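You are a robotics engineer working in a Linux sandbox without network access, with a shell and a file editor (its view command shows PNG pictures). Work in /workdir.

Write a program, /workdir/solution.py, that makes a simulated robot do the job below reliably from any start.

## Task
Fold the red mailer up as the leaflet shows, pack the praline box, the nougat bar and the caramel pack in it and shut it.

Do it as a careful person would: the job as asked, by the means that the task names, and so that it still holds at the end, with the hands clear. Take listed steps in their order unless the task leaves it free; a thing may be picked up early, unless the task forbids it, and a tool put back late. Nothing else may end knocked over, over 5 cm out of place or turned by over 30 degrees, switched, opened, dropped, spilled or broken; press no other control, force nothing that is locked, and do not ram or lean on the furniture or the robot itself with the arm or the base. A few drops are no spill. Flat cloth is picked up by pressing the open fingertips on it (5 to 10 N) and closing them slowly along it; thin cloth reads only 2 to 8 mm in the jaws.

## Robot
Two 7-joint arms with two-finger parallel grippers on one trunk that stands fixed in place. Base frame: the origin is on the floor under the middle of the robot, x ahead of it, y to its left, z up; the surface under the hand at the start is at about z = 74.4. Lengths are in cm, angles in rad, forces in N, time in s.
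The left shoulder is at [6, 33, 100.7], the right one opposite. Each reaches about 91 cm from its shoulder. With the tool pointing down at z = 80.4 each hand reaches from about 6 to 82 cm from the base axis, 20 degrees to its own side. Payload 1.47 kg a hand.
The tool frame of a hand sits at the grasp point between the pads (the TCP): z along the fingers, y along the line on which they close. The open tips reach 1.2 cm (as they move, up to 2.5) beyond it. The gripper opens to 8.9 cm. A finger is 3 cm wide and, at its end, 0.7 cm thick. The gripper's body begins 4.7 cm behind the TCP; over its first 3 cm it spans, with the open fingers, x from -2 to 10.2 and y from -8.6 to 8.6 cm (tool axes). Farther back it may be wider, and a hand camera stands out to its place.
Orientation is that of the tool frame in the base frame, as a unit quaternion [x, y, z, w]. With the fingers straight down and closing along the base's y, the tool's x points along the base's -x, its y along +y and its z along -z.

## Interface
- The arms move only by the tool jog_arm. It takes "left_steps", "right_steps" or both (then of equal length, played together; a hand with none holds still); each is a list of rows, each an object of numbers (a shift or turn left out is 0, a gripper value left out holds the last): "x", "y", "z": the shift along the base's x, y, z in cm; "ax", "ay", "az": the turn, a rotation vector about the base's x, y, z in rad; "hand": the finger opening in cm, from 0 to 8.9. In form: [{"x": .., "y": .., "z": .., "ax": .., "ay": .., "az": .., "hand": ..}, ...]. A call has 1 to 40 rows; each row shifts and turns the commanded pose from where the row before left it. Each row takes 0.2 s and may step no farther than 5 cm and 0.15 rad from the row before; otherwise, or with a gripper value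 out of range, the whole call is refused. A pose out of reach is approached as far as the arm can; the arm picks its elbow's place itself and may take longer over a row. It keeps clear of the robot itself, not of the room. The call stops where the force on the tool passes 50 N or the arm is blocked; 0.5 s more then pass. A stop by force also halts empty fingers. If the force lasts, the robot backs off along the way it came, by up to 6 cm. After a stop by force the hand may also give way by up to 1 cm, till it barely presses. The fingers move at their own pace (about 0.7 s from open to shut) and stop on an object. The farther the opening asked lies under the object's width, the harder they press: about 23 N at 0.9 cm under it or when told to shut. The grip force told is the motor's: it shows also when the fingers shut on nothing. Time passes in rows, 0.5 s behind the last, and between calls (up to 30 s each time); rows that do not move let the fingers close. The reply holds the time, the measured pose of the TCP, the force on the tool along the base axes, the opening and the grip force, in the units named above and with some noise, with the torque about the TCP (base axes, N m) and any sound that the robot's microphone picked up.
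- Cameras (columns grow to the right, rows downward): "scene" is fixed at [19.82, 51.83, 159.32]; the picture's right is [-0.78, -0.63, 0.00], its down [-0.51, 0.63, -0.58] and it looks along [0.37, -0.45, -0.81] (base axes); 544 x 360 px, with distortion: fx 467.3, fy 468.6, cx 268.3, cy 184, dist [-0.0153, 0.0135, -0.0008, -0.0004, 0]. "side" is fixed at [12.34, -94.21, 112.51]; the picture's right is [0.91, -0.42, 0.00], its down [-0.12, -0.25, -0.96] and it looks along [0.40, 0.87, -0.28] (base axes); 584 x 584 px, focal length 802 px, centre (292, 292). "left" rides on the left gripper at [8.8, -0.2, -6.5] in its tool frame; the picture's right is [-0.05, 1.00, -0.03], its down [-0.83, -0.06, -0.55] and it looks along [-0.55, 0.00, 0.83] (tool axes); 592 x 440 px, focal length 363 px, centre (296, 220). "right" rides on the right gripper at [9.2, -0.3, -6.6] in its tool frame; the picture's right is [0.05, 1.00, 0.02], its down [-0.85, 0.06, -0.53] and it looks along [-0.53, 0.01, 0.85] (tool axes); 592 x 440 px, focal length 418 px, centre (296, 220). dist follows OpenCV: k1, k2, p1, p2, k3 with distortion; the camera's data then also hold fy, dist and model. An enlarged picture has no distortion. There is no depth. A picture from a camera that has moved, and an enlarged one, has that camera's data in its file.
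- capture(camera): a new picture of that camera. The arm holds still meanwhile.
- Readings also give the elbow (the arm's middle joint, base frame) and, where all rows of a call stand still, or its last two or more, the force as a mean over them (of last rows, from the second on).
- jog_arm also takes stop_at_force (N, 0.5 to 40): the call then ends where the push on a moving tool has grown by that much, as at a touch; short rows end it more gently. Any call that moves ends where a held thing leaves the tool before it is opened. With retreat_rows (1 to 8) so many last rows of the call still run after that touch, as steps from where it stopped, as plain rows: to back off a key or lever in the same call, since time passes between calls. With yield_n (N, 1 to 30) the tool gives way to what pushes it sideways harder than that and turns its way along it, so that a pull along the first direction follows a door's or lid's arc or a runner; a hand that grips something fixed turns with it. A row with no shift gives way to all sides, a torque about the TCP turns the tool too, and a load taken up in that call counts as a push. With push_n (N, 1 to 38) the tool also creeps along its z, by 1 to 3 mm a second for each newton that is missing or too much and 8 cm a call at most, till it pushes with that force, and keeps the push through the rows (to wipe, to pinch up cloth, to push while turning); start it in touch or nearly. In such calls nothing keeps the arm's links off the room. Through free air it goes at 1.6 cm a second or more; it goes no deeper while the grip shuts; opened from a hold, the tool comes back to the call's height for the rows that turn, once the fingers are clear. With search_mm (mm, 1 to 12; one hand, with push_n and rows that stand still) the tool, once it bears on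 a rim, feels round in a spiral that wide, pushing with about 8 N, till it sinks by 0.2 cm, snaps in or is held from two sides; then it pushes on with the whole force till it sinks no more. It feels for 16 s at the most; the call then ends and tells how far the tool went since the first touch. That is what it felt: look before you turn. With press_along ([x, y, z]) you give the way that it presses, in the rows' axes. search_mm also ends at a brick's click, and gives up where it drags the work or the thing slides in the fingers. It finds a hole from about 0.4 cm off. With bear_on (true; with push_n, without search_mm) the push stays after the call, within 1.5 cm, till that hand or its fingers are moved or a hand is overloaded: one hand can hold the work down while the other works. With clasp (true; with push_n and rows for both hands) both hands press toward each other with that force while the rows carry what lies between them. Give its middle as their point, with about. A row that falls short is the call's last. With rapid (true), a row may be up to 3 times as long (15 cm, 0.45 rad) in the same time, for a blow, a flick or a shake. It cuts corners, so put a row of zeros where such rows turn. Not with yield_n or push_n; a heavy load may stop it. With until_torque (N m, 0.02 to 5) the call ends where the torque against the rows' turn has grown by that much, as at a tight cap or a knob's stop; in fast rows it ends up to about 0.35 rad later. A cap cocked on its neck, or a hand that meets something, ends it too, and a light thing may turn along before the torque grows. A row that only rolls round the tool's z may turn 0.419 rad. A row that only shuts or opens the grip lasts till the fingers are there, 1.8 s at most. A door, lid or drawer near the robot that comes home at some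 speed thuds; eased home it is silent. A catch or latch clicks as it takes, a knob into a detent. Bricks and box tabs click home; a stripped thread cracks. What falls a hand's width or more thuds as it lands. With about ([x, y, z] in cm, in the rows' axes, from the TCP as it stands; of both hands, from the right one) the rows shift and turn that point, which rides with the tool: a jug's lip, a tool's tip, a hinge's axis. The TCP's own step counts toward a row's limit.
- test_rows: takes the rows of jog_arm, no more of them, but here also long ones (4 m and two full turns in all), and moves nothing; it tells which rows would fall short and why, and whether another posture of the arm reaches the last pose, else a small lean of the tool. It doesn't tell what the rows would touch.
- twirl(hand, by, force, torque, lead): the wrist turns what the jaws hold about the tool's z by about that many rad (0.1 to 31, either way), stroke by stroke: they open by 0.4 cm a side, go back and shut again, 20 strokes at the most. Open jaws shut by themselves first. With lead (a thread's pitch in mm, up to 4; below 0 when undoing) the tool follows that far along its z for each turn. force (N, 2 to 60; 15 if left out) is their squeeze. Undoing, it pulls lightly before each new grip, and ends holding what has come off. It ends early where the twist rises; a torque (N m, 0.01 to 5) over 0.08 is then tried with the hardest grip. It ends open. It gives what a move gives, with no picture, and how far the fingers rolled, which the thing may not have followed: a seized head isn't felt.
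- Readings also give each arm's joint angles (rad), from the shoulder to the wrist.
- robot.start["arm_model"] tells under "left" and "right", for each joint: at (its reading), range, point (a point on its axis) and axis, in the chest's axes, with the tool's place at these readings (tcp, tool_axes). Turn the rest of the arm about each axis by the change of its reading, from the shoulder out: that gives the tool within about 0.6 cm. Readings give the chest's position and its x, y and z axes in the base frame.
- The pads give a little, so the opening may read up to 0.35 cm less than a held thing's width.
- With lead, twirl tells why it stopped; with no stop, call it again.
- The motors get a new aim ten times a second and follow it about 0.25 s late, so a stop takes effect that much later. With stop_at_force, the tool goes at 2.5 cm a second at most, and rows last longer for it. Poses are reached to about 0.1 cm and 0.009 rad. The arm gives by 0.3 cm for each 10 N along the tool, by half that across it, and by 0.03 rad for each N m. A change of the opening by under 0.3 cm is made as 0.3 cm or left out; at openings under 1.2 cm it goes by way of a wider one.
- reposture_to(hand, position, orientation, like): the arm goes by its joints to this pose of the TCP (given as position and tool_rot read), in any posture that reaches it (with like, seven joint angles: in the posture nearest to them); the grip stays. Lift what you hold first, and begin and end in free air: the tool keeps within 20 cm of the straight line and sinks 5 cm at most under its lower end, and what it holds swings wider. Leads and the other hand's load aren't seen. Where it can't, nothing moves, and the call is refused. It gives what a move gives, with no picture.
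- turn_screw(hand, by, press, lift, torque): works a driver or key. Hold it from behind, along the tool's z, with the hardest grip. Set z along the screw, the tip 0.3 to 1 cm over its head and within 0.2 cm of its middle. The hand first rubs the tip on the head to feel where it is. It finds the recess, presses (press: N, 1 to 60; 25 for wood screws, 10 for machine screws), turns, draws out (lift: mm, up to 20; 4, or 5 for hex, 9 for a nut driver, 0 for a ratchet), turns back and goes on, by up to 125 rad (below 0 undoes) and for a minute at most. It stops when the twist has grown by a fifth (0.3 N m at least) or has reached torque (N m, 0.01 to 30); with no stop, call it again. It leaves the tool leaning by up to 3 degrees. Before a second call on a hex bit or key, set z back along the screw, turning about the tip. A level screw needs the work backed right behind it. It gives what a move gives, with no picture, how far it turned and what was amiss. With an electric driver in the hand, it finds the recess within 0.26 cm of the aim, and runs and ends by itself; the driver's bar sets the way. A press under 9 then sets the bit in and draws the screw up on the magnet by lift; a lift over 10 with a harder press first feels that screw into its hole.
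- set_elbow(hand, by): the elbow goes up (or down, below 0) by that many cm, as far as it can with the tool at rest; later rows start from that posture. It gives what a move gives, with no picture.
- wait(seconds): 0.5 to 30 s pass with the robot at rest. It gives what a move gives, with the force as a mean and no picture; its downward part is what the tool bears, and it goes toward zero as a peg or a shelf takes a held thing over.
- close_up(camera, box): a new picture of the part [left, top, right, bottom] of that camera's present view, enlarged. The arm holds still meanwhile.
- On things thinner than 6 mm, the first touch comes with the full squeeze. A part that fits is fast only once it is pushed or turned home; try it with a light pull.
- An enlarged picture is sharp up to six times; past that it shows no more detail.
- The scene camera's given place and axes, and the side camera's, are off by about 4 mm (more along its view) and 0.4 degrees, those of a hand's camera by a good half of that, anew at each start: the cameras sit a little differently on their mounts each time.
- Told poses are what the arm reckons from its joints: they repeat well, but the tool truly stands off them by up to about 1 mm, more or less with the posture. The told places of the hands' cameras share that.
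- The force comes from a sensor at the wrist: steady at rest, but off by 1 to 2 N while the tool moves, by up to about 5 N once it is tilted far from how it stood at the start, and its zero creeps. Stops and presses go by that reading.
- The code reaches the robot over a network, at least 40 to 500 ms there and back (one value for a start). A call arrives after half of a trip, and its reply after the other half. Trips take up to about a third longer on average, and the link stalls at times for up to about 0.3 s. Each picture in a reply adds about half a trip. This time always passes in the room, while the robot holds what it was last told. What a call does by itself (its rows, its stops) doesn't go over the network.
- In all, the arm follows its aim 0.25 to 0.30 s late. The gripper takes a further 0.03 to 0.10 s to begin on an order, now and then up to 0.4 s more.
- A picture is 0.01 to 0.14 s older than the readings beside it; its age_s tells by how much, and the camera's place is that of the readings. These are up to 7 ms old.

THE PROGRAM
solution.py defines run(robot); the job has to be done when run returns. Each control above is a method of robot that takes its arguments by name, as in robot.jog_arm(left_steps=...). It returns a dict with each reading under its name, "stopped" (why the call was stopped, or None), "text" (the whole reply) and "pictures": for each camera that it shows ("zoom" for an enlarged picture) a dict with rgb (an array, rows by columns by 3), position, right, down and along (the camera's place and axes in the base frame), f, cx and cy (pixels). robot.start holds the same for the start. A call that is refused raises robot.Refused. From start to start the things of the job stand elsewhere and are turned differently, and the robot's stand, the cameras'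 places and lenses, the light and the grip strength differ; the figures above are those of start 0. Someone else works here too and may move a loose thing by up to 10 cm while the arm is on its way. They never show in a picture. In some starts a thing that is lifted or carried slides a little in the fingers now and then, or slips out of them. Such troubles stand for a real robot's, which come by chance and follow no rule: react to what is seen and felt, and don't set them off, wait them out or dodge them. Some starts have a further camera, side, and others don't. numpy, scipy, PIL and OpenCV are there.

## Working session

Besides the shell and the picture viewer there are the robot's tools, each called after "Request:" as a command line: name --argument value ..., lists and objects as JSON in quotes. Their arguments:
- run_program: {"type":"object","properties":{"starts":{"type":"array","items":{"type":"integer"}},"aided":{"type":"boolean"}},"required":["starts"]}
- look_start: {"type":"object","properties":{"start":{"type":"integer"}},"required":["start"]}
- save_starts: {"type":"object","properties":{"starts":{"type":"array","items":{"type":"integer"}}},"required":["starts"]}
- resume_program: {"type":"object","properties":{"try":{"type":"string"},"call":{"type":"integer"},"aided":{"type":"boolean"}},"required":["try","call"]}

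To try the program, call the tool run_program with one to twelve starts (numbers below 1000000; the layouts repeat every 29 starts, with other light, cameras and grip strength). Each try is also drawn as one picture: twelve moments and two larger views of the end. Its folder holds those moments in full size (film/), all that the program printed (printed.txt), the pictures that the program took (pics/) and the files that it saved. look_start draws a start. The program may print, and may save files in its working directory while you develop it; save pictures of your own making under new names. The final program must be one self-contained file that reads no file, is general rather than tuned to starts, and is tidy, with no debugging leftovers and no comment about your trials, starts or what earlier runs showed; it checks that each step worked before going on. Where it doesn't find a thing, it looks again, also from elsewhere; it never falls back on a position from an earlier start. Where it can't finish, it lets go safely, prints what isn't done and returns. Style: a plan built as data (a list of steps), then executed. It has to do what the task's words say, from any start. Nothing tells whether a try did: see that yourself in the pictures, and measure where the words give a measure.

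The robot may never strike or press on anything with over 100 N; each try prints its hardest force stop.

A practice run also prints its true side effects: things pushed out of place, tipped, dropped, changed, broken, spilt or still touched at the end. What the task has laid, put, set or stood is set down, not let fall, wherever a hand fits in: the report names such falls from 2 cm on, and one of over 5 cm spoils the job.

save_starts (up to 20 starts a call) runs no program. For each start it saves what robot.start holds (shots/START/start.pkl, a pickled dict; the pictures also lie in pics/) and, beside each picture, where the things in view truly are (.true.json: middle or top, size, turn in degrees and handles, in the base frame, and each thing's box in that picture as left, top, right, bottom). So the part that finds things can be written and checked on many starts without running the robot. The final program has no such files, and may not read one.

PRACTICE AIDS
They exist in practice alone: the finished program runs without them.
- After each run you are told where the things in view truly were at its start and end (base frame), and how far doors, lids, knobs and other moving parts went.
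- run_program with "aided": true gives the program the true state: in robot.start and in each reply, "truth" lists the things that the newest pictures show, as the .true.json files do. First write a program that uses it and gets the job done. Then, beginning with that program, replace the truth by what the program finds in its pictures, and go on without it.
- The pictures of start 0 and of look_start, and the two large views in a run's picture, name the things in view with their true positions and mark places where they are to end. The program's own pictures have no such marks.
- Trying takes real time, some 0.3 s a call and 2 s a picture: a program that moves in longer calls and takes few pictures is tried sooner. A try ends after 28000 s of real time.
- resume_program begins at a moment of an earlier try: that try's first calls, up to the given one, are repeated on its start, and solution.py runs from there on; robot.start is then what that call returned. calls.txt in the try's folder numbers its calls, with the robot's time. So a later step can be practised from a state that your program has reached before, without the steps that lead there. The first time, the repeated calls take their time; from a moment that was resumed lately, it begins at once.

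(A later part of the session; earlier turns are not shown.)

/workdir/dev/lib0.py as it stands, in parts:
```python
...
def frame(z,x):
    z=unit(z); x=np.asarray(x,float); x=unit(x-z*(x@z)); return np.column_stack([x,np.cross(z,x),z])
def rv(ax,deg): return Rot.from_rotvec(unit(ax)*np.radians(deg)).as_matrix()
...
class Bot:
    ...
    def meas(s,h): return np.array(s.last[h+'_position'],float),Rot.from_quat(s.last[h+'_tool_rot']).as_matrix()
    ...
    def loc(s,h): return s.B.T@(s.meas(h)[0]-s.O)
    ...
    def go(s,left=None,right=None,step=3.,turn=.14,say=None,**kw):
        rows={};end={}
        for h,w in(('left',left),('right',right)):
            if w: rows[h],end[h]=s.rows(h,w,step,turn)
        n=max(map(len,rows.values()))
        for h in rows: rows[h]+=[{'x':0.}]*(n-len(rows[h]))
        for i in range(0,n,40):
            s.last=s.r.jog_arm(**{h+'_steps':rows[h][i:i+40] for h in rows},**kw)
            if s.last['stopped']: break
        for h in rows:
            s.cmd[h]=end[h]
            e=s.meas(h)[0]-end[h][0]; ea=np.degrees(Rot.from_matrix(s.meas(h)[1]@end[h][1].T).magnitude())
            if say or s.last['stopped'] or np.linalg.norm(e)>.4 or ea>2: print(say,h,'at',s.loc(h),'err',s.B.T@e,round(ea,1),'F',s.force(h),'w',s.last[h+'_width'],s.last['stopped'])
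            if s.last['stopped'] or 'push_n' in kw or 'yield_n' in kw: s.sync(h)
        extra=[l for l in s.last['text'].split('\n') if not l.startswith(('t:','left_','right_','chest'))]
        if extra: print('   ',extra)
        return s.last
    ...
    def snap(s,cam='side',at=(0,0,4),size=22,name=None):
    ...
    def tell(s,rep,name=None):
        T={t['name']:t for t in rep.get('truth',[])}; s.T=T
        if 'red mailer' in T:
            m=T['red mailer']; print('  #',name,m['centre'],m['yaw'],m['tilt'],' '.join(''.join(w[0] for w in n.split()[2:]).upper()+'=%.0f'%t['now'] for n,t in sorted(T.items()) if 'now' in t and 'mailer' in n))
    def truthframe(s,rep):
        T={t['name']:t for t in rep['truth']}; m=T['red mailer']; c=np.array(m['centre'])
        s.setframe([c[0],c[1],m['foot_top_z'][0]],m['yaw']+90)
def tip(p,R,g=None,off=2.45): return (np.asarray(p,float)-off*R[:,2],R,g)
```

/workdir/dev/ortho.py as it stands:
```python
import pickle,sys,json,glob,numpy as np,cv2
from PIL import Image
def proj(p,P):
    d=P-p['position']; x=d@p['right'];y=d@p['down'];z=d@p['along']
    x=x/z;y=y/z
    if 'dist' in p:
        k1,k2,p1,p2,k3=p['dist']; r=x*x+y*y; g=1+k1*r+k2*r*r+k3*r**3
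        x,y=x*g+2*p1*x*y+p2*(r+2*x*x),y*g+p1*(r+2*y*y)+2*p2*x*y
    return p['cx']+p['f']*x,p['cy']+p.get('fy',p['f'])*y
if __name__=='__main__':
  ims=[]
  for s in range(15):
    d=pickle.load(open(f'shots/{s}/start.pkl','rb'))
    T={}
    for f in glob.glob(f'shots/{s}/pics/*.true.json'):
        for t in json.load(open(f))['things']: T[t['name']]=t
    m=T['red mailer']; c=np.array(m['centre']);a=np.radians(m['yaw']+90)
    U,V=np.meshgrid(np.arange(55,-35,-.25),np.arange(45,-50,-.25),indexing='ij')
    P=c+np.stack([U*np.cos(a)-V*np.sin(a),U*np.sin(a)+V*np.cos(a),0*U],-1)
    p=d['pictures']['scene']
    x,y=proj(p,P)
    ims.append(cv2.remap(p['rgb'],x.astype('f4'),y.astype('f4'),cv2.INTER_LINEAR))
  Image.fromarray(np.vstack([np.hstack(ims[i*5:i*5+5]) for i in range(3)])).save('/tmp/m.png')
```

Request:
run_program --starts '[0]' --aided true

```text
start 0: the program ran to its end; ended at 39 s after 27 calls; force stops 0; side effects: none; picture: runs/003_start0/film.png
truly, at the start (base frame, cm): red mailer middle [42.8, 3.3, 74.5], turned -87.0 degrees; praline box middle [51.5, -40.5, 75.2], turned -27.0 degrees; red mailer inside top [43.2, 3.3, 74.7], turned -87.0 degrees; nougat bar middle [48.7, -27.8, 75.1], turned -26.0 degrees; caramel pack middle [35.9, -27.1, 75.2], turned 119.0 degrees; red mailer front wall middle [33.5, 2.8, 74.5], turned to 0.0 degrees (shut 90.0, open 0.0); red mailer left front ear middle [32.9, 14.4, 74.5], turned to -0.0 degrees (shut 90.0, open 0.0); red mailer left outer wall middle [42.1, 16.1, 74.5], turned to -0.0 degrees (shut 90.0, open 0.0); red mailer back wall middle [52.1, 3.8, 74.5], turned to -0.0 degrees (shut 90.0, open 0.0); red mailer right front ear middle [34.2, -8.8, 74.5], turned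 to -0.0 degrees (shut 90.0, open 0.0); red mailer right outer wall middle [43.5, -9.5, 74.5], turned to -0.0 degrees (shut 90.0, open 0.0); red mailer left wall top middle [41.9, 19.9, 74.5], turned to 0.0 degrees (shut 90.0, open 0.0); red mailer left back ear middle [51.4, 15.4, 74.5], turned to 0.0 degrees (shut 90.0, open 0.0); red mailer right wall top middle [43.7, -13.3, 74.5], turned to 0.0 degrees (shut 90.0, open 0.0); red mailer right back ear middle [52.6, -7.8, 74.5], turned to 0.0 degrees (shut 90.0, open 0.0); red mailer left inner wall middle [41.7, 23.6, 74.5], turned to 0.0 degrees (shut 90.0, open 0.0)
truly, at the end (base frame, cm): red mailer middle [42.8, 3.3, 74.5], turned -87.0 degrees; praline box middle [51.5, -40.5, 75.2], turned -27.0 degrees; red mailer inside top [43.2, 3.3, 74.7], turned -87.0 degrees; nougat bar middle [48.7, -27.8, 75.1], turned -26.0 degrees; caramel pack middle [35.9, -27.1, 75.2], turned 119.0 degrees; red mailer left back ear middle [51.4, 15.4, 74.5], turned to 0.0 degrees (shut 90.0, open 0.0); red mailer left lid wing middle [60.7, 15.0, 74.5], turned to 0.0 degrees (shut 90.0, open 0.0); red mailer left inner wall middle [41.7, 23.6, 74.5], turned to -0.0 degrees (shut 90.0, open 0.0); red mailer left wall top middle [41.9, 19.9, 74.5], turned to -0.0 degrees (shut 90.0, open 0.0); red mailer left outer wall middle [42.1, 16.1, 74.5], turned to 0.0 degrees (shut 90.0, open 0.0); gingerbread roof plank middle [57.1, 41.3, 74.8], turned 9.0 degrees; sugar ridge beam middle [63.8, 39.7, 75.0], turned -3.0 degrees; gingerbread roof plank middle [50.0, 42.5, 74.8], turned 0.0 degrees; red mailer back wall middle [52.1, 3.8, 74.5], turned to -0.0 degrees (shut 90.0, open 0.0); red mailer lid middle [61.3, 4.3, 74.5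], turned to 0.0 degrees (shut 90.0, open 0.0); gingerbread roof plank middle [43.8, 42.7, 74.8], turned -4.0 degrees
truly, parts that move: red mailer front wall turns from 90 (shut) to 0 (open) degrees: 0 at the start, 0 to 0 on the way, 0 at the end; red mailer left front ear turns from 90 (shut) to 0 (open) degrees: -0 at the start, -0 to -0 on the way, 0 at the end; red mailer left outer wall turns from 90 (shut) to 0 (open) degrees: -0 at the start, -0 to -0 on the way, 0 at the end; red mailer back wall turns from 90 (shut) to 0 (open) degrees: -0 at the start, -0 to -0 on the way, -0 at the end; red mailer right front ear turns from 90 (shut) to 0 (open) degrees: -0 at the start, -0 to -0 on the way, 0 at the end; red mailer right outer wall turns from 90 (shut) to 0 (open) degrees: -0 at the start, -0 to -0 on the way, 0 at the end; red mailer left wall top turns from 90 (shut) to 0 (open) degrees: 0 at the start, 0 to 0 on the way, -0 at the end; red mailer left back ear turns from 90 (shut) to 0 (open) degrees: 0 at the start, 0 to 0 on the way, 0 at the end
 RBE=0 RFE=-0 ROW=-0 RWT=0
above left at [-9.44  1.14  3.42] err [-9.44  1.14 -0.58] 0.3 F [ 0.01  0.1  -0.4 ] w 0.0 None
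    ["left joints allow a turn about the tool's z of: [0.698, -6.109]"]
touch left at [-9.41  1.12  2.73] err [-9.41  1.12  0.73] 0.3 F [ 0.2  -0.01 -0.2 ] w 0.0 stopped in row 10 (left hand): the force on the tool changed by as much as was asked; the commanded pose now lies on the row's line, as far along as the tool got
    ["left joints allow a turn about the tool's z of: [0.698, -6.109]", "stopped in row 10 (left hand): the force on the tool changed by as much as was asked; the commanded pose now lies on the row's line, as far along as the tool got"]
stay left at [-9.41  1.11  2.74] err [-0.   -0.01  0.01] 0.0 F [ 0.29 -0.22 -0.3 ] w 0.0 None
    ["left joints allow a turn about the tool's z of: [0.698, -6.109]"]
stay left at [-9.41  1.11  2.74] err [-0.   -0.01  0.01] 0.0 F [ 0.2  -0.01 -0.2 ] w 0.0 None
    ["left joints allow a turn about the tool's z of: [0.698, -6.109]"]
above left at [11.99 20.04  3.45] err [-0.01  0.04 -0.05] 0.1 F [ 0.29 -0.12 -0.2 ] w 0.0 None
    ["left joints allow a turn about the tool's z of: [0.873, -6.283]"]
touch left at [12.02 20.02  2.42] err [0.02 0.02 0.42] 0.2 F [-0.02 -0.3   0.1 ] w 0.0 stopped in row 13 (left hand): the force on the tool changed by as much as was asked; the commanded pose now lies on the row's line, as far along as the tool got
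    ["left joints allow a turn about the tool's z of: [0.873, -6.283]", "stopped in row 13 (left hand): the force on the tool changed by as much as was asked; the commanded pose now lies on the row's line, as far along as the tool got"]
deeper left at [12.02 20.02  2.42] err [0.  0.  0.1] 0.2 F [-0.5  -0.07  2.3 ] w 0.0 None
    ["left joints allow a turn about the tool's z of: [0.873, -6.283]"]
deeper left at [12.02 20.02  2.42] err [0.  0.  0.2] 0.2 F [-1.77  0.59  4.8 ] w 0.0 None
    ["left joints allow a turn about the tool's z of: [0.873, -6.283]"]
deeper left at [12.02 20.02  2.42] err [0.  0.  0.3] 0.2 F [-2.76  0.75  7.  ] w 0.0 None
    ["left joints allow a turn about the tool's z of: [0.873, -6.283]"]
stay left at [12.02 20.02  2.42] err [0.  0.  0.3] 0.2 F [-2.86  0.85  6.8 ] w 0.0 None
    ["left joints allow a turn about the tool's z of: [0.873, -6.283]"]
above left at [12.   20.04  7.96] err [-0.    0.04 -0.04] 0.3 F [ 0.6   0.07 -0.2 ] w 0.0 None
    ["left joints allow a turn about the tool's z of: [0.175, -6.283]"]
30.582073211669922
```

```bash
cd /workdir; ls runs/003_start0 runs/003_start0/pics | tr '\n' ' '; head -c 5500 runs/003_start0/printed.txt | cut -c1-420; cat runs/003_start0/calls.txt | cut -c1-150 | head -5
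cat > dev/mont.py <<'E'
import sys,glob,os
from PIL import Image,ImageDraw
run=sorted(glob.glob('/workdir/runs/%s*'%sys.argv[1]))[-1] if sys.argv[1]!='-' else sorted(glob.glob('/workdir/runs/*'))[-1]
pat=sys.argv[2] if len(sys.argv)>2 else ''
fs=[f for f in sorted(glob.glob(run+'/pics/*%s*.png'%pat)) if '/000_' not in f]
if len(sys.argv)>3: fs=eval('fs[%s]'%sys.argv[3])
w=int(sys.argv[4]) if len(sys.argv)>4 else 400
nc=min(len(fs),max(1,1600//w)); nr=(len(fs)+nc-1)//nc
ims=[Image.open(f).convert('RGB') for f in fs]; ims=[i.resize((w,int(w*i.height/i.width))) for i in ims]
h=min(w,max(i.height for i in ims))
M=Image.new('RGB',(nc*w,nr*h))
for k,(f,i) in enumerate(zip(fs,ims)):
    i=i.point(lambda v:int(255*(v/255)**.75)); ImageDraw.Draw(i).text((3,3),os.path.basename(f),fill='yellow'); M.paste(i,(k%nc*w,k//nc*h))
M.save('/tmp/m.png')
E
python3 dev/mont.py 003
```

```text
runs/003_start0: calls.txt film film.png pics printed.txt solution.py tops.pkl  runs/003_start0/pics: 000_left.json 000_left.png 000_right.json 000_right.png 000_scene.json 000_scene.png 000_side.json 000_side.png 002_left.json 002_left.png 004_left.json 004_left.png 007_left.json 007_left.png 009_left.json 009_left.png 011_left.json 011_left.png 014_zoom.json 014_zoom.png 016_zoom.json 016_zoom.png 019_zoom.json 019_zoom.png up left at [ 1.97 -0.01 39.9 ] err [-0.03 -0.01 -0.1 ] 0.2 F [ 0.4  -0.02 -1.1 ] w 8.88 None
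    ["left joints allow a turn about the tool's z of: [0.698, -5.411]"]
dict_keys(['stopped', 'text', 't', 'left_position', 'left_tool_rot', 'left_wrist_force', 'left_ft_torque', 'left_width', 'left_finger_force', 'left_joint angles', 'left_elbow', 'right_position', 'right_tool_rot', 'right_wrist_force', 'right_ft_torque', 'right_width', 'right_finger_force', 'right_joint angles', 'right_elbow', "left joints allow a turn about the tool's z of", 'chest position', 'chest axes', 'truth', 'p
t: 2.0
left_position: [44.77, 3.39, 114.3]
left_tool_rot: [-0.023, 0.957, -0.008, -0.288]
left_wrist_force: [0.4, 0.0, -1.1]
left_ft_torque: [0.01, 0.12, -0.01]
left_width: 8.88
left_finger_force: 0.0
left_joint angles: [0.452, 0.773, 0.044, 0.419, 0.4, 2.421, -2.361]
left_elbow: [27.69, 22.21, 118.0]
right_position: [40.12, -40.81, 105.69]
right_tool_rot: [-0.001, 1.0, 0.0, -0.001]
right_wrist_force: [0.4, -0.1, 0.5]
right_ft_torque: [0.02, 0.05, -0.01]
right_width: 8.88
right_finger_force: 0.1
right_joint angles: [-1.133, -0.607, 0.679, 2.189, 0.368, 1.457, 2.548]
right_elbow: [3.29, -19.49, 127.11]
left joints allow a turn about the tool's z of: [0.698, -5.411]
chest position: [0.02, -0.0, 100.69]
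chest axes: [[1.0, 0.0, -0.0002], [0.0, 1.0, -0.0001], [0.0002, 0.0001, 1.0]]
  # None [42.8, 3.3, 74.5] -87.0 0 BW=-0 FW=0 LBE=0 LFE=-0 LOW=-0 RBE=0 RFE=-0 RIW=0 ROW=-0 RWT=0
look left at [-4.05  0.01 21.99] err [-0.05  0.01 -0.01] 0.4 F [-0.23 -0.59 -0.6 ] w 8.88 None
    ["left joints allow a turn about the tool's z of: [0.524, -6.283]"]
  # None [42.8, 3.3, 74.5] -87.0 0 BW=-0 FW=0 LBE=0 LFE=-0 LIW=0 LOW=-0 LWT=0 RBE=0 RFE=-0 ROW=-0 RWT=0
look left at [-2.04 12.08 15.97] err [-0.04  0.08 -0.03] 0.2 F [-0.04 -0.7  -0.6 ] w 8.88 None
    ["left joints allow a turn about the tool's z of: [0.175, -6.283]"]
  # None [42.8, 3.3, 74.5] -87.0 0 BW=-0 FW=0 LBE=0 LFE=-0 LIW=0 LLW=0 LOW=-0 LWT=0 L=-0 RFE=-0 ROW=-0
look left at [12.59  1.12 21.56] err [-1.41  1.12 -0.44] 0.3 F [-0.54 -0.77 -0.4 ] w 8.88 None
    ['left hand out of reach, approached as far as the arm can: row 7 (row 7: the arm is stretched; short by 1.8 cm and 0.0 rad)', "left joints allow a turn about the tool's z of: [0.524, -5.76]"]
  # None [42.8, 3.3, 74.5] -87.0 0 BW=-0 LBE=0 LLW=0 LOW=-0 LWT=0 L=-0 RBE=0 RLW=0 ROW=-0 RWT=0 TF=-0
look left at [12.62  1.21 21.5 ] err [-9.38  1.21 -0.5 ] 0.3 F [-0.34 -0.68 -0.6 ] w 8.88 None
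    ['left hand out of reach, approached as far as the arm can: row 1 (row 1: the arm is stretched; short by 2.6 cm and 0.0 rad)', "left joints allow a turn about the tool's z of: [0.524, -5.76]"]
  # None [42.8, 3.3, 74.5] -87.0 0 BW=-0 LBE=0 LLW=0 LOW=-0 LWT=0 L=-0 RBE=0 RLW=0 ROW=-0 RWT=0 TF=-0
show left at [-9.41  1.16  9.51] err [-9.41  1.16 -0.49] 0.6 F [ 0.21  0.19 -0.1 ] w 8.88 None
    ["left joints allow a turn about the tool's z of: [1.92, -4.189]"]
  # None [42.8, 3.3, 74.5] -87.0 0 BW=-0 FW=0 LBE=0 LFE=-0 LIW=0 LOW=-0 LWT=0 RBE=0 RFE=-0 ROW=-0 RWT=0
shut left at [-9.43  1.13  9.48] err [-9.43  1.13 -0.52] 0.4 F [ 0.11  0.09 -0.2 ] w 0.0 None
    ["left joints allow a turn about the tool's z of: [1.92, -4.189]"]
  # None [42.8, 3.3, 74.5] -87.0 0 BW=-0 FW=0 LBE=0 LFE=-0 LIW=0 LOW=-0 LWT=0 RBE=0 RFE=-0 ROW=-0 RWT=0
show left at [-9.45  1.15  9.47] err [-9.45  1.15 -0.53] 0.2 F [-0.12 -0.29 -0.3 ] w 0.0 None
    ["left joints allow a turn about the tool's z of: [0.349, -5.76]"]
  # None [42.8, 3.3, 74.5] -87.0 0 BW=-0 FW=0 LBE=0 LFE=-0 LIW=0 LOW=-0 LWT=0 RBE=0 RFE=-0 ROW=-0 RWT=0
above left at [-9.44  1.14  3.42] err [-9.44  1.14 -0.58] 0.3 F [ 0.01  0.1  -0.4 ] w 0.0 None
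    ["left joints allow a turn about the tool's z of: [0.698, -6.109]"]
touch left at [-9.41  1.12  2.73] err [-9.41  1.12  0.73] 0.3 F [ 0.2  -0.01 -0.2 ] w 0.0 stopped in row 10 (left hand): the force on the tool changed by as much as was asked; the commanded pose now lies on the row's line, as far along as the tool got
    ["left joints allow a turn about the tool's z of: [0.698, -6.109]", "stopped in row 10 (left hand): the force on the tool changed by as much as was asked; the commanded pose now lies on the row's line, as far along as the tool got"]
stay left at [-9.41  1.11  2.74] err [-0.   -0.01  0.01] 0.0 F [ 0.29 -0.22 -0.3 ] w 0.0 None
    ["left joints allow a turn about the tool's z of: [0.698, -6.109]"]
stay left at [-9.41  1.11  2.74] err [-0.   -0.01  0.01] 0.0 F [ 0.2  -0.01 -0.2 ] w 0.0 None
    ["left joints allow a turn about the tool's z of: [0.698, -6.109]"]
above left at [11.99 20.04  3.45] err [-0.01  0.04 -0.05] 0.1 F [ 0.29 -0.12 -0.2 ] w 0.0 None
    ["left joints allow a turn about the tool's z of: [0.873, -6.283]"]
touch left at [12.02 20.02  2.42] err [0.02 0.02 0.42] 0.2 F [-0.02 -0.3   0.1 ] w 0.0 stopped in row 13 (left hand): the force on the tool changed by as much as was asked; the commanded pose now lies on the row's line, as far along as the tool got
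    ["left joints allow a turn about the tool's z of: [0.873, -6.283]", "stopped in row 13 (left hand): the force on the tool changed by as much as was asked; the commanded pose now lies on the row's line, as far along as the tool got"]
deeper left at [12.02 20.02  2.42] err [0.  0.  0.1] 0.2 F [-0.5  -0.07  2.3 ] w 0.0 None
    ["left joints allow a turn about the tool's z of: [0.873, -6.283]"]
deeper left at [12.02 20.02  2.42] err [0.  0.  0.2] 0.2
1 2.0 s jog_arm
2 2.2 s capture
3 4.6 s jog_arm
4 4.8 s capture
5 6.7 s jog_arm
```

View /tmp/m.png

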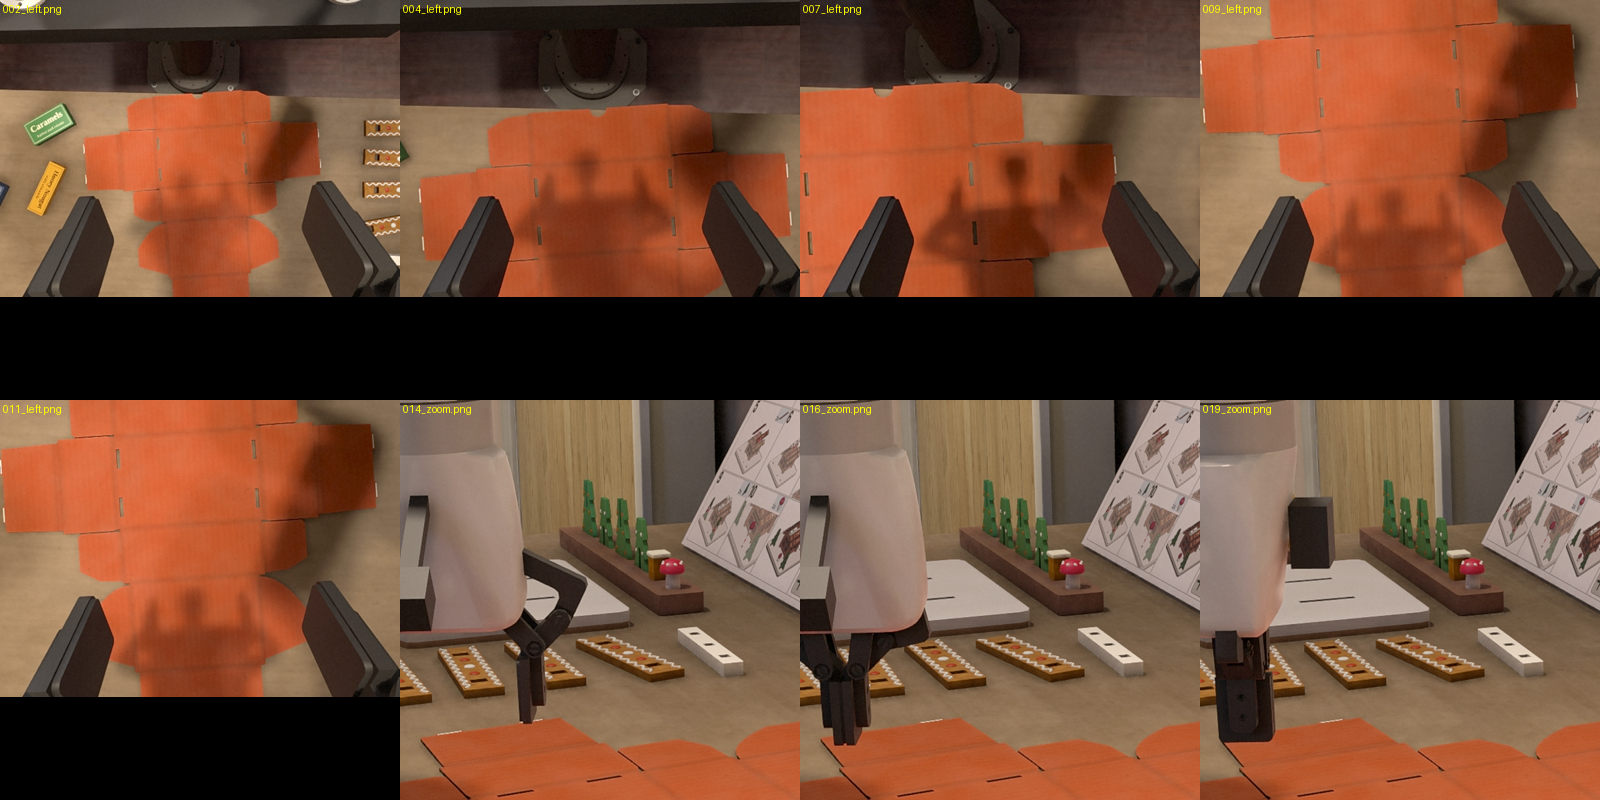

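```bash
cd /workdir; cat > /tmp/a.py <<'E'
import sys; sys.path.insert(0,'dev')
from ortho import *
pics=pickle.load(open('runs/003_start0/tops.pkl','rb'))
c=np.array([42.8,3.3,74.67]);a=np.radians(3)
out=[]
for k,(u0,u1) in [(0,(33,-15)),(1,(33,-15)),(3,(33,-15))]:
    r=.05
    U,V=np.meshgrid(np.arange(u0,u1,-r),np.arange(26,-3,-r),indexing='ij')
    P=c+np.stack([U*np.cos(a)-V*np.sin(a),U*np.sin(a)+V*np.cos(a),0*U],-1)
    x,y=proj(pics[k],P)
    im=cv2.remap(pics[k]['rgb'],x.astype('f4')-.5,y.astype('f4')-.5,cv2.INTER_CUBIC)
    im=(255*(im/255.)**.7).astype('u1')
    for u in range(u1+1,u0):
        for v in range(-2,26):
            cv2.circle(im,(int((26-v)/r),int((u0-u)/r)),2 if u%5==0 and v%5==0 else 0,(255,255,255),-1)
        if u%5==0: cv2.putText(im,str(u),(0,int((u0-u)/r)),0,.4,(255,255,0))
    for v in range(0,26,5): cv2.putText(im,str(v),(int((26-v)/r),10),0,.4,(255,255,0))
    out.append(im)
Image.fromarray(np.hstack(out)).save('/tmp/m.png')
E
python3 /tmp/a.py
```

```text
(no output)
```

View /tmp/m.png

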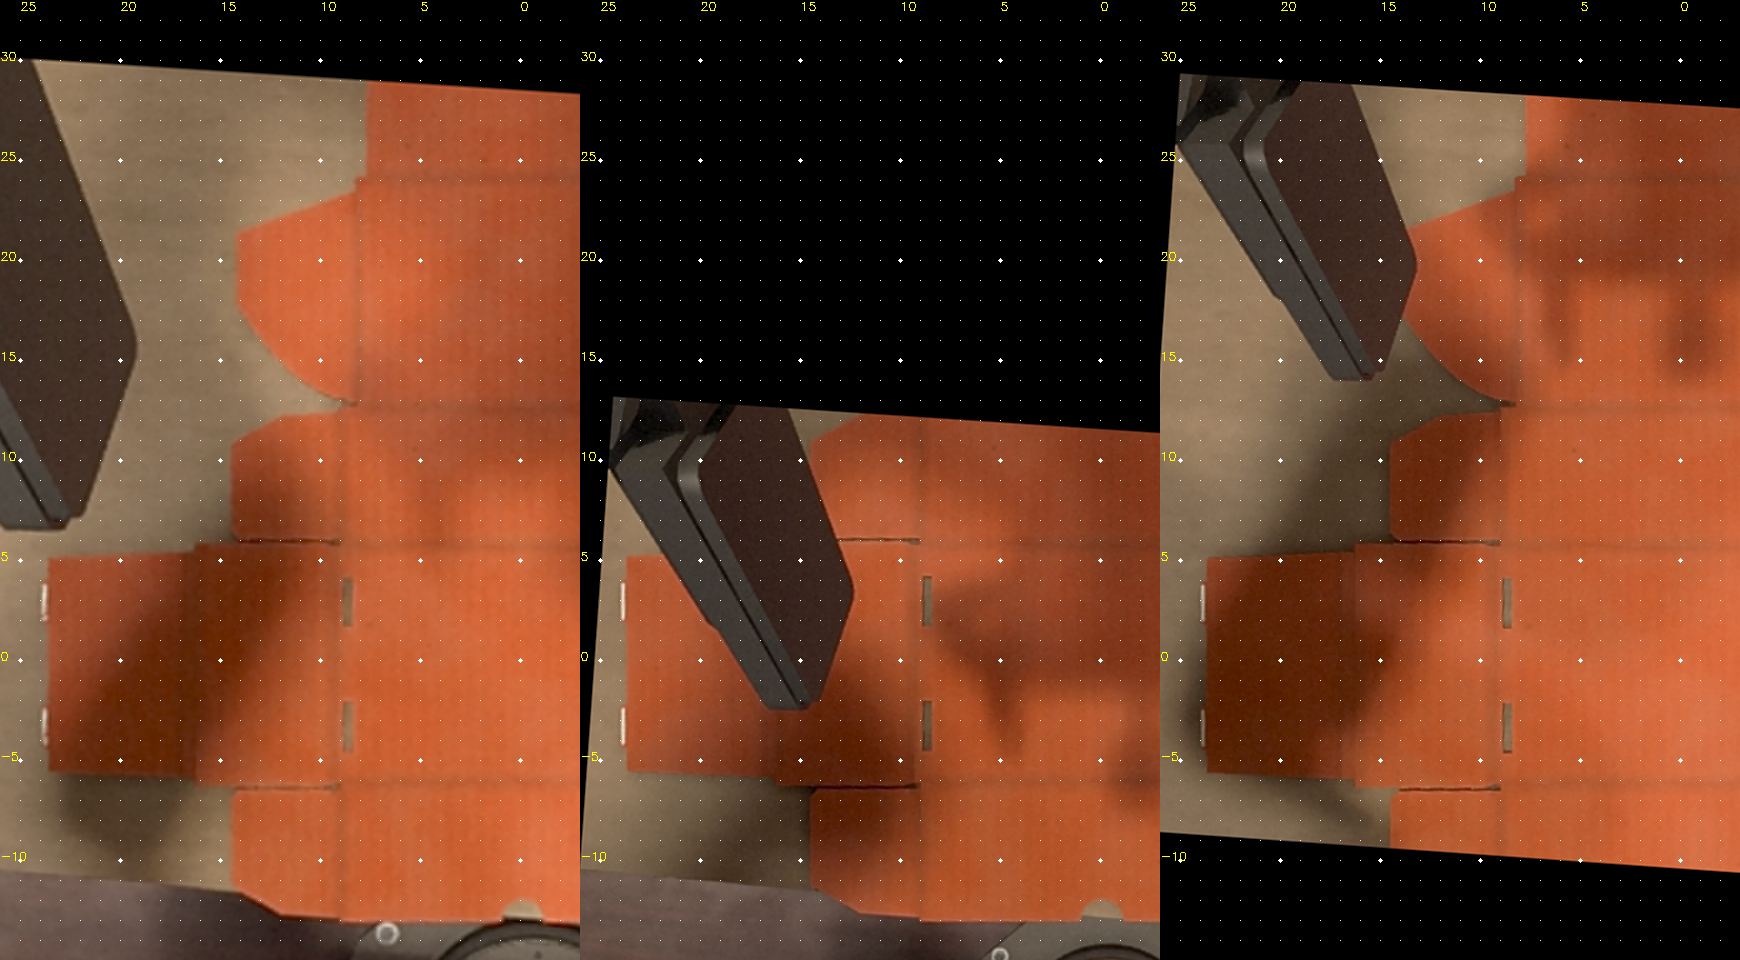

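```bash
cd /workdir; python3 - <<'E'
import re
s=open('dev/lib0.py').read()
s=s.replace("""'w',s.last[h+'_width'],s.last['stopped'])
            if s.last['stopped'] or""","""'w',s.last[h+'_width'],(s.last['stopped'] or '')[:90])
            if s.last['stopped'] or 'as far as' in s.last['text'] or""")
s=s.replace("extra=[l for l in s.last['text'].split('\\n') if not l.startswith(('t:','left_','right_','chest'))]","extra=[l[:260] for l in s.last['text'].split('\\n') if not l.startswith(('t:','left_','right_','chest','left joints','right joints','stopped'))]")
open('dev/lib0.py','w').write(s)
E
cat > dev/e2.py <<'E'
def run(robot):
    b=Bot(robot); b.cams=robot.start['pictures']; b.truthframe(robot.start)
    D=frame(-W,-U)
    b.go(left=[((0,10,10),rv(W,65)@D,8.9)])
    pics=[b.snap('side',(0,10,17),13)]
    b.go(left=[(None,None,0)])
    pics.append(b.snap('side',(0,10,17),13))
    b.go(left=[((0,10,10),rv(W,155)@D,0)])
    pics.append(b.snap('side',(0,10,17),13))
    pickle.dump((pics,b.meas('left')),open('grip.pkl','wb'))
    Rr=rv(U,25)@D
    b.go(left=[tip((-9,16.5,2),D,0)],right=[tip((0,-5,12),Rr,0),tip((0,-5,1.5),Rr,0)],say='go')
    b.go(right=[tip((0,-5,0),Rr,0)],step=.15,stop_at_force=4,say='hold')
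    b.go(right=[(b.loc('right')-W*.25,None)],say='hold')
    b.go(left=[tip((-9,16.5,.06),D)],say='down')
    b.go(left=[tip((-9,14.5,.06),D)],step=.1,stop_at_force=2,say='edge')
    b.snap('side',(-9,12,3),9)
    v0=b.loc('left')[1]
    L=5.45
    def arc(a): 
        a=np.radians(a); return tip((-9,v0-L+(L-.07)*np.cos(a),.06+(L-.07)*np.sin(a)),D)
    for a in (0,5,15,30,45,60):
        b.go(left=[arc(a)],step=.5,say='arc%d'%a); b.tell(b.last,'nopic')
    b.snap('side',(-9,12,3),9)
    for v in (11.5,9.85,8,6):
        b.go(left=[tip((-9,v,3.5),D)],step=.5,say='push'); b.snap('left')
        b.go(left=[tip((-9,16,3.5),D)],step=1); b.snap('side',(-9,12,3),9)
        robot.wait(seconds=5); b.snap('left')
    robot.wait(seconds=30); b.snap('left')
E
cat dev/lib0.py dev/e2.py > solution.py
```

```text
(no output)
```

Request:
run_program --starts '[0]' --aided true

```text
start 0: the program ran to its end; ended at 112 s after 45 calls; force stops 0; side effects: sweets box is still touched; picture: runs/004_start0/film.png
truly, at the start (base frame, cm): red mailer middle [42.8, 3.3, 74.5], turned -87.0 degrees; praline box middle [51.5, -40.5, 75.2], turned -27.0 degrees; red mailer inside top [43.2, 3.3, 74.7], turned -87.0 degrees; nougat bar middle [48.7, -27.8, 75.1], turned -26.0 degrees; caramel pack middle [35.9, -27.1, 75.2], turned 119.0 degrees; red mailer front wall middle [33.5, 2.8, 74.5], turned to 0.0 degrees (shut 90.0, open 0.0); red mailer left front ear middle [32.9, 14.4, 74.5], turned to -0.0 degrees (shut 90.0, open 0.0); red mailer left outer wall middle [42.1, 16.1, 74.5], turned to -0.0 degrees (shut 90.0, open 0.0); red mailer back wall middle [52.1, 3.8, 74.5], turned to -0.0 degrees (shut 90.0, open 0.0); red mailer right front ear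 middle [34.2, -8.8, 74.5], turned to -0.0 degrees (shut 90.0, open 0.0); red mailer right outer wall middle [43.5, -9.5, 74.5], turned to -0.0 degrees (shut 90.0, open 0.0); red mailer left wall top middle [41.9, 19.9, 74.5], turned to 0.0 degrees (shut 90.0, open 0.0); red mailer left back ear middle [51.4, 15.4, 74.5], turned to 0.0 degrees (shut 90.0, open 0.0); red mailer right wall top middle [43.7, -13.3, 74.5], turned to 0.0 degrees (shut 90.0, open 0.0); red mailer right back ear middle [52.6, -7.8, 74.5], turned to 0.0 degrees (shut 90.0, open 0.0); red mailer left inner wall middle [41.7, 23.6, 74.5], turned to 0.0 degrees (shut 90.0, open 0.0)
truly, at the end (base frame, cm): red mailer middle [42.8, 3.3, 74.5], turned -87.0 degrees; praline box middle [51.5, -40.5, 75.2], turned -27.0 degrees; red mailer inside top [43.2, 3.3, 74.7], turned -87.0 degrees; nougat bar middle [48.7, -27.8, 75.1], turned -26.0 degrees; caramel pack middle [35.9, -27.1, 75.2], turned 119.0 degrees; red mailer right outer wall middle [43.5, -9.5, 74.5], turned to -0.0 degrees (shut 90.0, open 0.0); red mailer left front ear middle [33.0, 14.4, 74.5], turned to -0.0 degrees (shut 90.0, open 0.0); red mailer left wall top middle [41.9, 19.9, 74.5], turned to 0.0 degrees (shut 90.0, open 0.0); red mailer right wall top middle [43.7, -13.3, 74.5], turned to -0.0 degrees (shut 90.0, open 0.0); red mailer right back ear middle [52.6, -7.8, 74.5], turned to 0.0 degrees (shut 90.0, open 0.0); red mailer left outer wall middle [42.1, 16.1, 74.5], turned to -0.0 degrees (shut 90.0, open 0.0); red mailer right front ear middle [34.2, -8.8, 74.5], turned to -0.0 degrees (shut 90.0, open 0.0); red mailer back wall middle [52.1, 3.8, 74.5], turned to -0.0 degrees (shut 90.0, open 0.0); red mailer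 left inner wall middle [41.7, 23.6, 74.5], turned to 0.0 degrees (shut 90.0, open 0.0); red mailer front wall middle [33.5, 2.8, 74.5], turned to 0.0 degrees (shut 90.0, open 0.0); red mailer right inner wall middle [43.9, -17.0, 74.5], turned to 0.0 degrees (shut 90.0, open 0.0)
truly, parts that move: red mailer front wall turns from 90 (shut) to 0 (open) degrees: 0 at the start, 0 to 0 on the way, 0 at the end; red mailer left front ear turns from 90 (shut) to 0 (open) degrees: -0 at the start, -0 to -0 on the way, -0 at the end; red mailer left outer wall turns from 90 (shut) to 0 (open) degrees: -0 at the start, -0 to -0 on the way, -0 at the end; red mailer back wall turns from 90 (shut) to 0 (open) degrees: -0 at the start, -0 to -0 on the way, -0 at the end; red mailer right front ear turns from 90 (shut) to 0 (open) degrees: -0 at the start, -0 to -0 on the way, -0 at the end; red mailer right outer wall turns from 90 (shut) to 0 (open) degrees: -0 at the start, -0 to -0 on the way, -0 at the end; red mailer left wall top turns from 90 (shut) to 0 (open) degrees: 0 at the start, 0 to 0 on the way, 0 at the end; red mailer left back ear turns from 90 (shut) to 0 (open) degrees: 0 at the start, 0 to 0 on the way, 0 at the end
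3.3, 74.5] -87.0 0 BW=-0 FW=0 LFE=-0 LIW=0 LOW=-0 LWT=-0 RBE=0 RFE=0 RIW=-0 ROW=0 RWT=-0
arc30 left at [-9.05 14.34  5.03] err [-0.05  0.15 -0.17] 0.4 F [ 0.11  0.09 -0.1 ] w 0.0 
  # nopic [42.8, 3.3, 74.5] -87.0 0 BW=-0 FW=0 LFE=-0 LIW=0 LOW=-0 LWT=-0 RBE=0 RFE=0 RIW=-0 ROW=0 RWT=-0
arc45 left at [-9.1  13.46  6.19] err [-0.1   0.13 -0.12] 0.4 F [-0.01 -0.1  -0.4 ] w 0.0 
  # nopic [42.8, 3.3, 74.5] -87.0 0 BW=-0 FW=0 LFE=-0 LIW=0 LOW=-0 LWT=-0 RBE=0 RFE=0 RIW=-0 ROW=0 RWT=-0
arc60 left at [-9.03 12.34  6.97] err [-0.03  0.12 -0.2 ] 0.4 F [-0.2   0.01 -0.3 ] w 0.0 
  # nopic [42.8, 3.3, 74.5] -87.0 0 BW=-0 FW=0 LFE=-0 LIW=0 LOW=-0 LWT=0 RBE=0 RFE=0 RIW=-0 ROW=0 RWT=-0
  # None [42.8, 3.3, 74.5] -87.0 0 BW=-0 FW=0 LFE=-0 LIW=0 LOW=-0 LWT=0 RBE=0 RFE=0 RIW=0 ROW=0 RWT=-0
push left at [-9.07 11.6   5.8 ] err [-0.07  0.1  -0.15] 0.4 F [ 0.09 -0.2   0.1 ] w 0.0 
  # None [42.8, 3.3, 74.5] -87.0 0 BW=-0 FW=0 LFE=-0 LIW=0 LOW=-0 LWT=0 RBE=0 RFE=0 RIW=0 ROW=0 RWT=-0
  # None [42.8, 3.3, 74.5] -87.0 0 BW=-0 FW=0 LFE=-0 LIW=0 LOW=-0 LWT=0 RBE=0 RFE=0 RIW=0 ROW=-0 RWT=-0
  # None [42.8, 3.3, 74.5] -87.0 0 BW=-0 FW=0 LFE=-0 LIW=0 LOW=-0 LWT=0 RBE=0 RFE=0 RIW=0 ROW=-0 RWT=-0
push left at [-9.16  9.99  5.79] err [-0.16  0.14 -0.16] 0.4 F [-0.3   0.02 -0.4 ] w 0.0 
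  # None [42.8, 3.3, 74.5] -87.0 0 BW=-0 FW=0 LFE=-0 LIW=0 LOW=-0 LWT=0 RBE=0 RFE=0 RIW=0 ROW=-0 RWT=-0
  # None [42.8, 3.3, 74.5] -87.0 0 BW=-0 FW=0 LFE=-0 LIW=0 LOW=-0 LWT=0 RBE=0 RFE=0 RIW=0 ROW=-0 RWT=-0
  # None [42.8, 3.3, 74.5] -87.0 0 BW=-0 FW=0 LFE=-0 LIW=0 LOW=-0 LWT=0 RBE=0 RFE=0 RIW=0 ROW=-0 RWT=-0
push left at [-9.15  8.16  5.74] err [-0.15  0.16 -0.21] 0.4 F [ 0.09 -0.2  -0.2 ] w 0.0 
  # None [42.8, 3.3, 74.5] -87.0 0 BW=-0 FW=0 LFE=-0 LIW=0 LOW=-0 LWT=0 RBE=0 RFE=-0 RIW=0 ROW=-0 RWT=-0
  # None [42.8, 3.3, 74.5] -87.0 0 BW=-0 FW=0 LFE=-0 LIW=0 LOW=-0 LWT=0 RBE=0 RFE=-0 RIW=0 ROW=-0 RWT=-0
  # None [42.8, 3.3, 74.5] -87.0 0 BW=-0 FW=0 LFE=-0 LIW=0 LOW=-0 LWT=0 RBE=0 RFE=-0 RIW=0 ROW=-0 RWT=-0
push left at [-8.96  6.14  5.77] err [ 0.04  0.14 -0.18] 0.4 F [ 0.2  -0.01 -0.2 ] w 0.0 
  # None [42.8, 3.3, 74.5] -87.0 0 BW=-0 FW=0 LFE=-0 LIW=0 LOW=-0 LWT=0 RBE=0 RFE=-0 RIW=0 ROW=-0 RWT=-0
  # None [42.8, 3.3, 74.5] -87.0 0 BW=-0 FW=0 LFE=-0 LIW=0 LOW=-0 LWT=0 RBE=0 RFE=-0 RIW=0 ROW=-0 RWT=-0
  # None [42.8, 3.3, 74.5] -87.0 0 BW=-0 FW=0 LFE=-0 LIW=0 LOW=-0 LWT=0 RBE=0 RFE=-0 RIW=0 ROW=-0 RWT=-0
  # None [42.8, 3.3, 74.5] -87.0 0 BW=-0 FW=0 LFE=-0 LIW=0 LOW=-0 LWT=0 RBE=0 RFE=-0 RIW=0 ROW=-0 RWT=-0
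```

```bash
cd /workdir; cat $(ls -d runs/* | tail -1)/printed.txt | cut -c1-200 | head -32; python3 dev/mont.py - zoom
```

```text
  # None [42.8, 3.3, 74.5] -87.0 0 BW=-0 FW=0 LBE=0 LFE=-0 LIW=0 LLW=0 LOW=-0 LWT=0 L=-0 RBE=0 ROW=-0
  # None [42.8, 3.3, 74.5] -87.0 0 BW=-0 FW=0 LBE=0 LFE=-0 LIW=0 LLW=0 LOW=-0 LWT=0 L=-0 RBE=0 ROW=-0
  # None [42.8, 3.3, 74.5] -87.0 0 BW=-0 FW=0 LBE=0 LFE=-0 LIW=0 LLW=0 LOW=-0 LWT=0 L=-0 RBE=0 ROW=-0
go left at [-9.1  16.44  4.42] err [-0.1  -0.06 -0.03] 0.2 F [ 0.02  0.3  -0.1 ] w 0.0 
go right at [ 0.03 -6.1   3.72] err [ 0.03 -0.06 -0.  ] 0.1 F [ 0.11  0.09 -0.1 ] w 0.0 
hold right at [ 0.05 -6.08  2.59] err [ 0.05 -0.05  0.37] 0.1 F [-0.32 -0.38  1.1 ] w 0.0 stopped in row 10 (right hand): the force on the tool changed by as much as was asked; the
hold right at [ 0.06 -6.08  2.53] err [ 0.01 -0.    0.19] 0.1 F [-2.44 -0.77  6.5 ] w 0.0 
down left at [-9.15 16.53  2.54] err [-0.15  0.03  0.03] 0.0 F [-0.11 -0.19 -0.3 ] w 0.0 
edge left at [-9.04 14.98  2.62] err [-0.04  0.48  0.11] 0.3 F [-0.81 -0.26  3.7 ] w 0.0 stopped in row 16 (left hand): the force on the tool changed by as much as was asked; the 
  # None [42.8, 3.3, 74.5] -87.0 0 BW=-0 FW=0 LFE=-0 LIW=-0 LOW=0 LWT=-0 RBE=0 RFE=0 RIW=-0 ROW=0 RWT=-0
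arc0 left at [-9.05 14.97  2.55] err [-0.05  0.06  0.04] 0.1 F [-1.5   1.88  5.8 ] w 0.0 
  # nopic [42.8, 3.3, 74.5] -87.0 0 BW=-0 FW=0 LFE=-0 LIW=-0 LOW=0 LWT=-0 RBE=0 RFE=0 RIW=-0 ROW=0 RWT=-0
arc5 left at [-9.06 14.98  2.82] err [-0.06  0.09 -0.16] 0.1 F [-0.21 -0.19 -0.4 ] w 0.0 
  # nopic [42.8, 3.3, 74.5] -87.0 0 BW=-0 FW=0 LFE=-0 LIW=-0 LOW=0 LWT=-0 RBE=0 RFE=0 RIW=-0 ROW=0 RWT=-0
arc15 left at [-9.   14.91  3.73] err [-0.    0.18 -0.17] 0.1 F [ 0.1  -0.01 -0.4 ] w 0.0 
  # nopic [42.8, 3.3, 74.5] -87.0 0 BW=-0 FW=0 LFE=-0 LIW=0 LOW=-0 LWT=-0 RBE=0 RFE=0 RIW=-0 ROW=0 RWT=-0
arc30 left at [-9.05 14.34  5.03] err [-0.05  0.15 -0.17] 0.4 F [ 0.11  0.09 -0.1 ] w 0.0 
  # nopic [42.8, 3.3, 74.5] -87.0 0 BW=-0 FW=0 LFE=-0 LIW=0 LOW=-0 LWT=-0 RBE=0 RFE=0 RIW=-0 ROW=0 RWT=-0
arc45 left at [-9.1  13.46  6.19] err [-0.1   0.13 -0.12] 0.4 F [-0.01 -0.1  -0.4 ] w 0.0 
  # nopic [42.8, 3.3, 74.5] -87.0 0 BW=-0 FW=0 LFE=-0 LIW=0 LOW=-0 LWT=-0 RBE=0 RFE=0 RIW=-0 ROW=0 RWT=-0
arc60 left at [-9.03 12.34  6.97] err [-0.03  0.12 -0.2 ] 0.4 F [-0.2   0.01 -0.3 ] w 0.0 
  # nopic [42.8, 3.3, 74.5] -87.0 0 BW=-0 FW=0 LFE=-0 LIW=0 LOW=-0 LWT=0 RBE=0 RFE=0 RIW=-0 ROW=0 RWT=-0
  # None [42.8, 3.3, 74.5] -87.0 0 BW=-0 FW=0 LFE=-0 LIW=0 LOW=-0 LWT=0 RBE=0 RFE=0 RIW=0 ROW=0 RWT=-0
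push left at [-9.07 11.6   5.8 ] err [-0.07  0.1  -0.15] 0.4 F [ 0.09 -0.2   0.1 ] w 0.0 
  # None [42.8, 3.3, 74.5] -87.0 0 BW=-0 FW=0 LFE=-0 LIW=0 LOW=-0 LWT=0 RBE=0 RFE=0 RIW=0 ROW=0 RWT=-0
  # None [42.8, 3.3, 74.5] -87.0 0 BW=-0 FW=0 LFE=-0 LIW=0 LOW=-0 LWT=0 RBE=0 RFE=0 RIW=0 ROW=-0 RWT=-0
  # None [42.8, 3.3, 74.5] -87.0 0 BW=-0 FW=0 LFE=-0 LIW=0 LOW=-0 LWT=0 RBE=0 RFE=0 RIW=0 ROW=-0 RWT=-0
push left at [-9.16  9.99  5.79] err [-0.16  0.14 -0.16] 0.4 F [-0.3   0.02 -0.4 ] w 0.0 
  # None [42.8, 3.3, 74.5] -87.0 0 BW=-0 FW=0 LFE=-0 LIW=0 LOW=-0 LWT=0 RBE=0 RFE=0 RIW=0 ROW=-0 RWT=-0
  # None [42.8, 3.3, 74.5] -87.0 0 BW=-0 FW=0 LFE=-0 LIW=0 LOW=-0 LWT=0 RBE=0 RFE=0 RIW=0 ROW=-0 RWT=-0
  # None [42.8, 3.3, 74.5] -87.0 0 BW=-0 FW=0 LFE=-0 LIW=0 LOW=-0 LWT=0 RBE=0 RFE=0 RIW=0 ROW=-0 RWT=-0
push left at [-9.15  8.16  5.74] err [-0.15  0.16 -0.21] 0.4 F [ 0.09 -0.2  -0.2 ] w 0.0 
```

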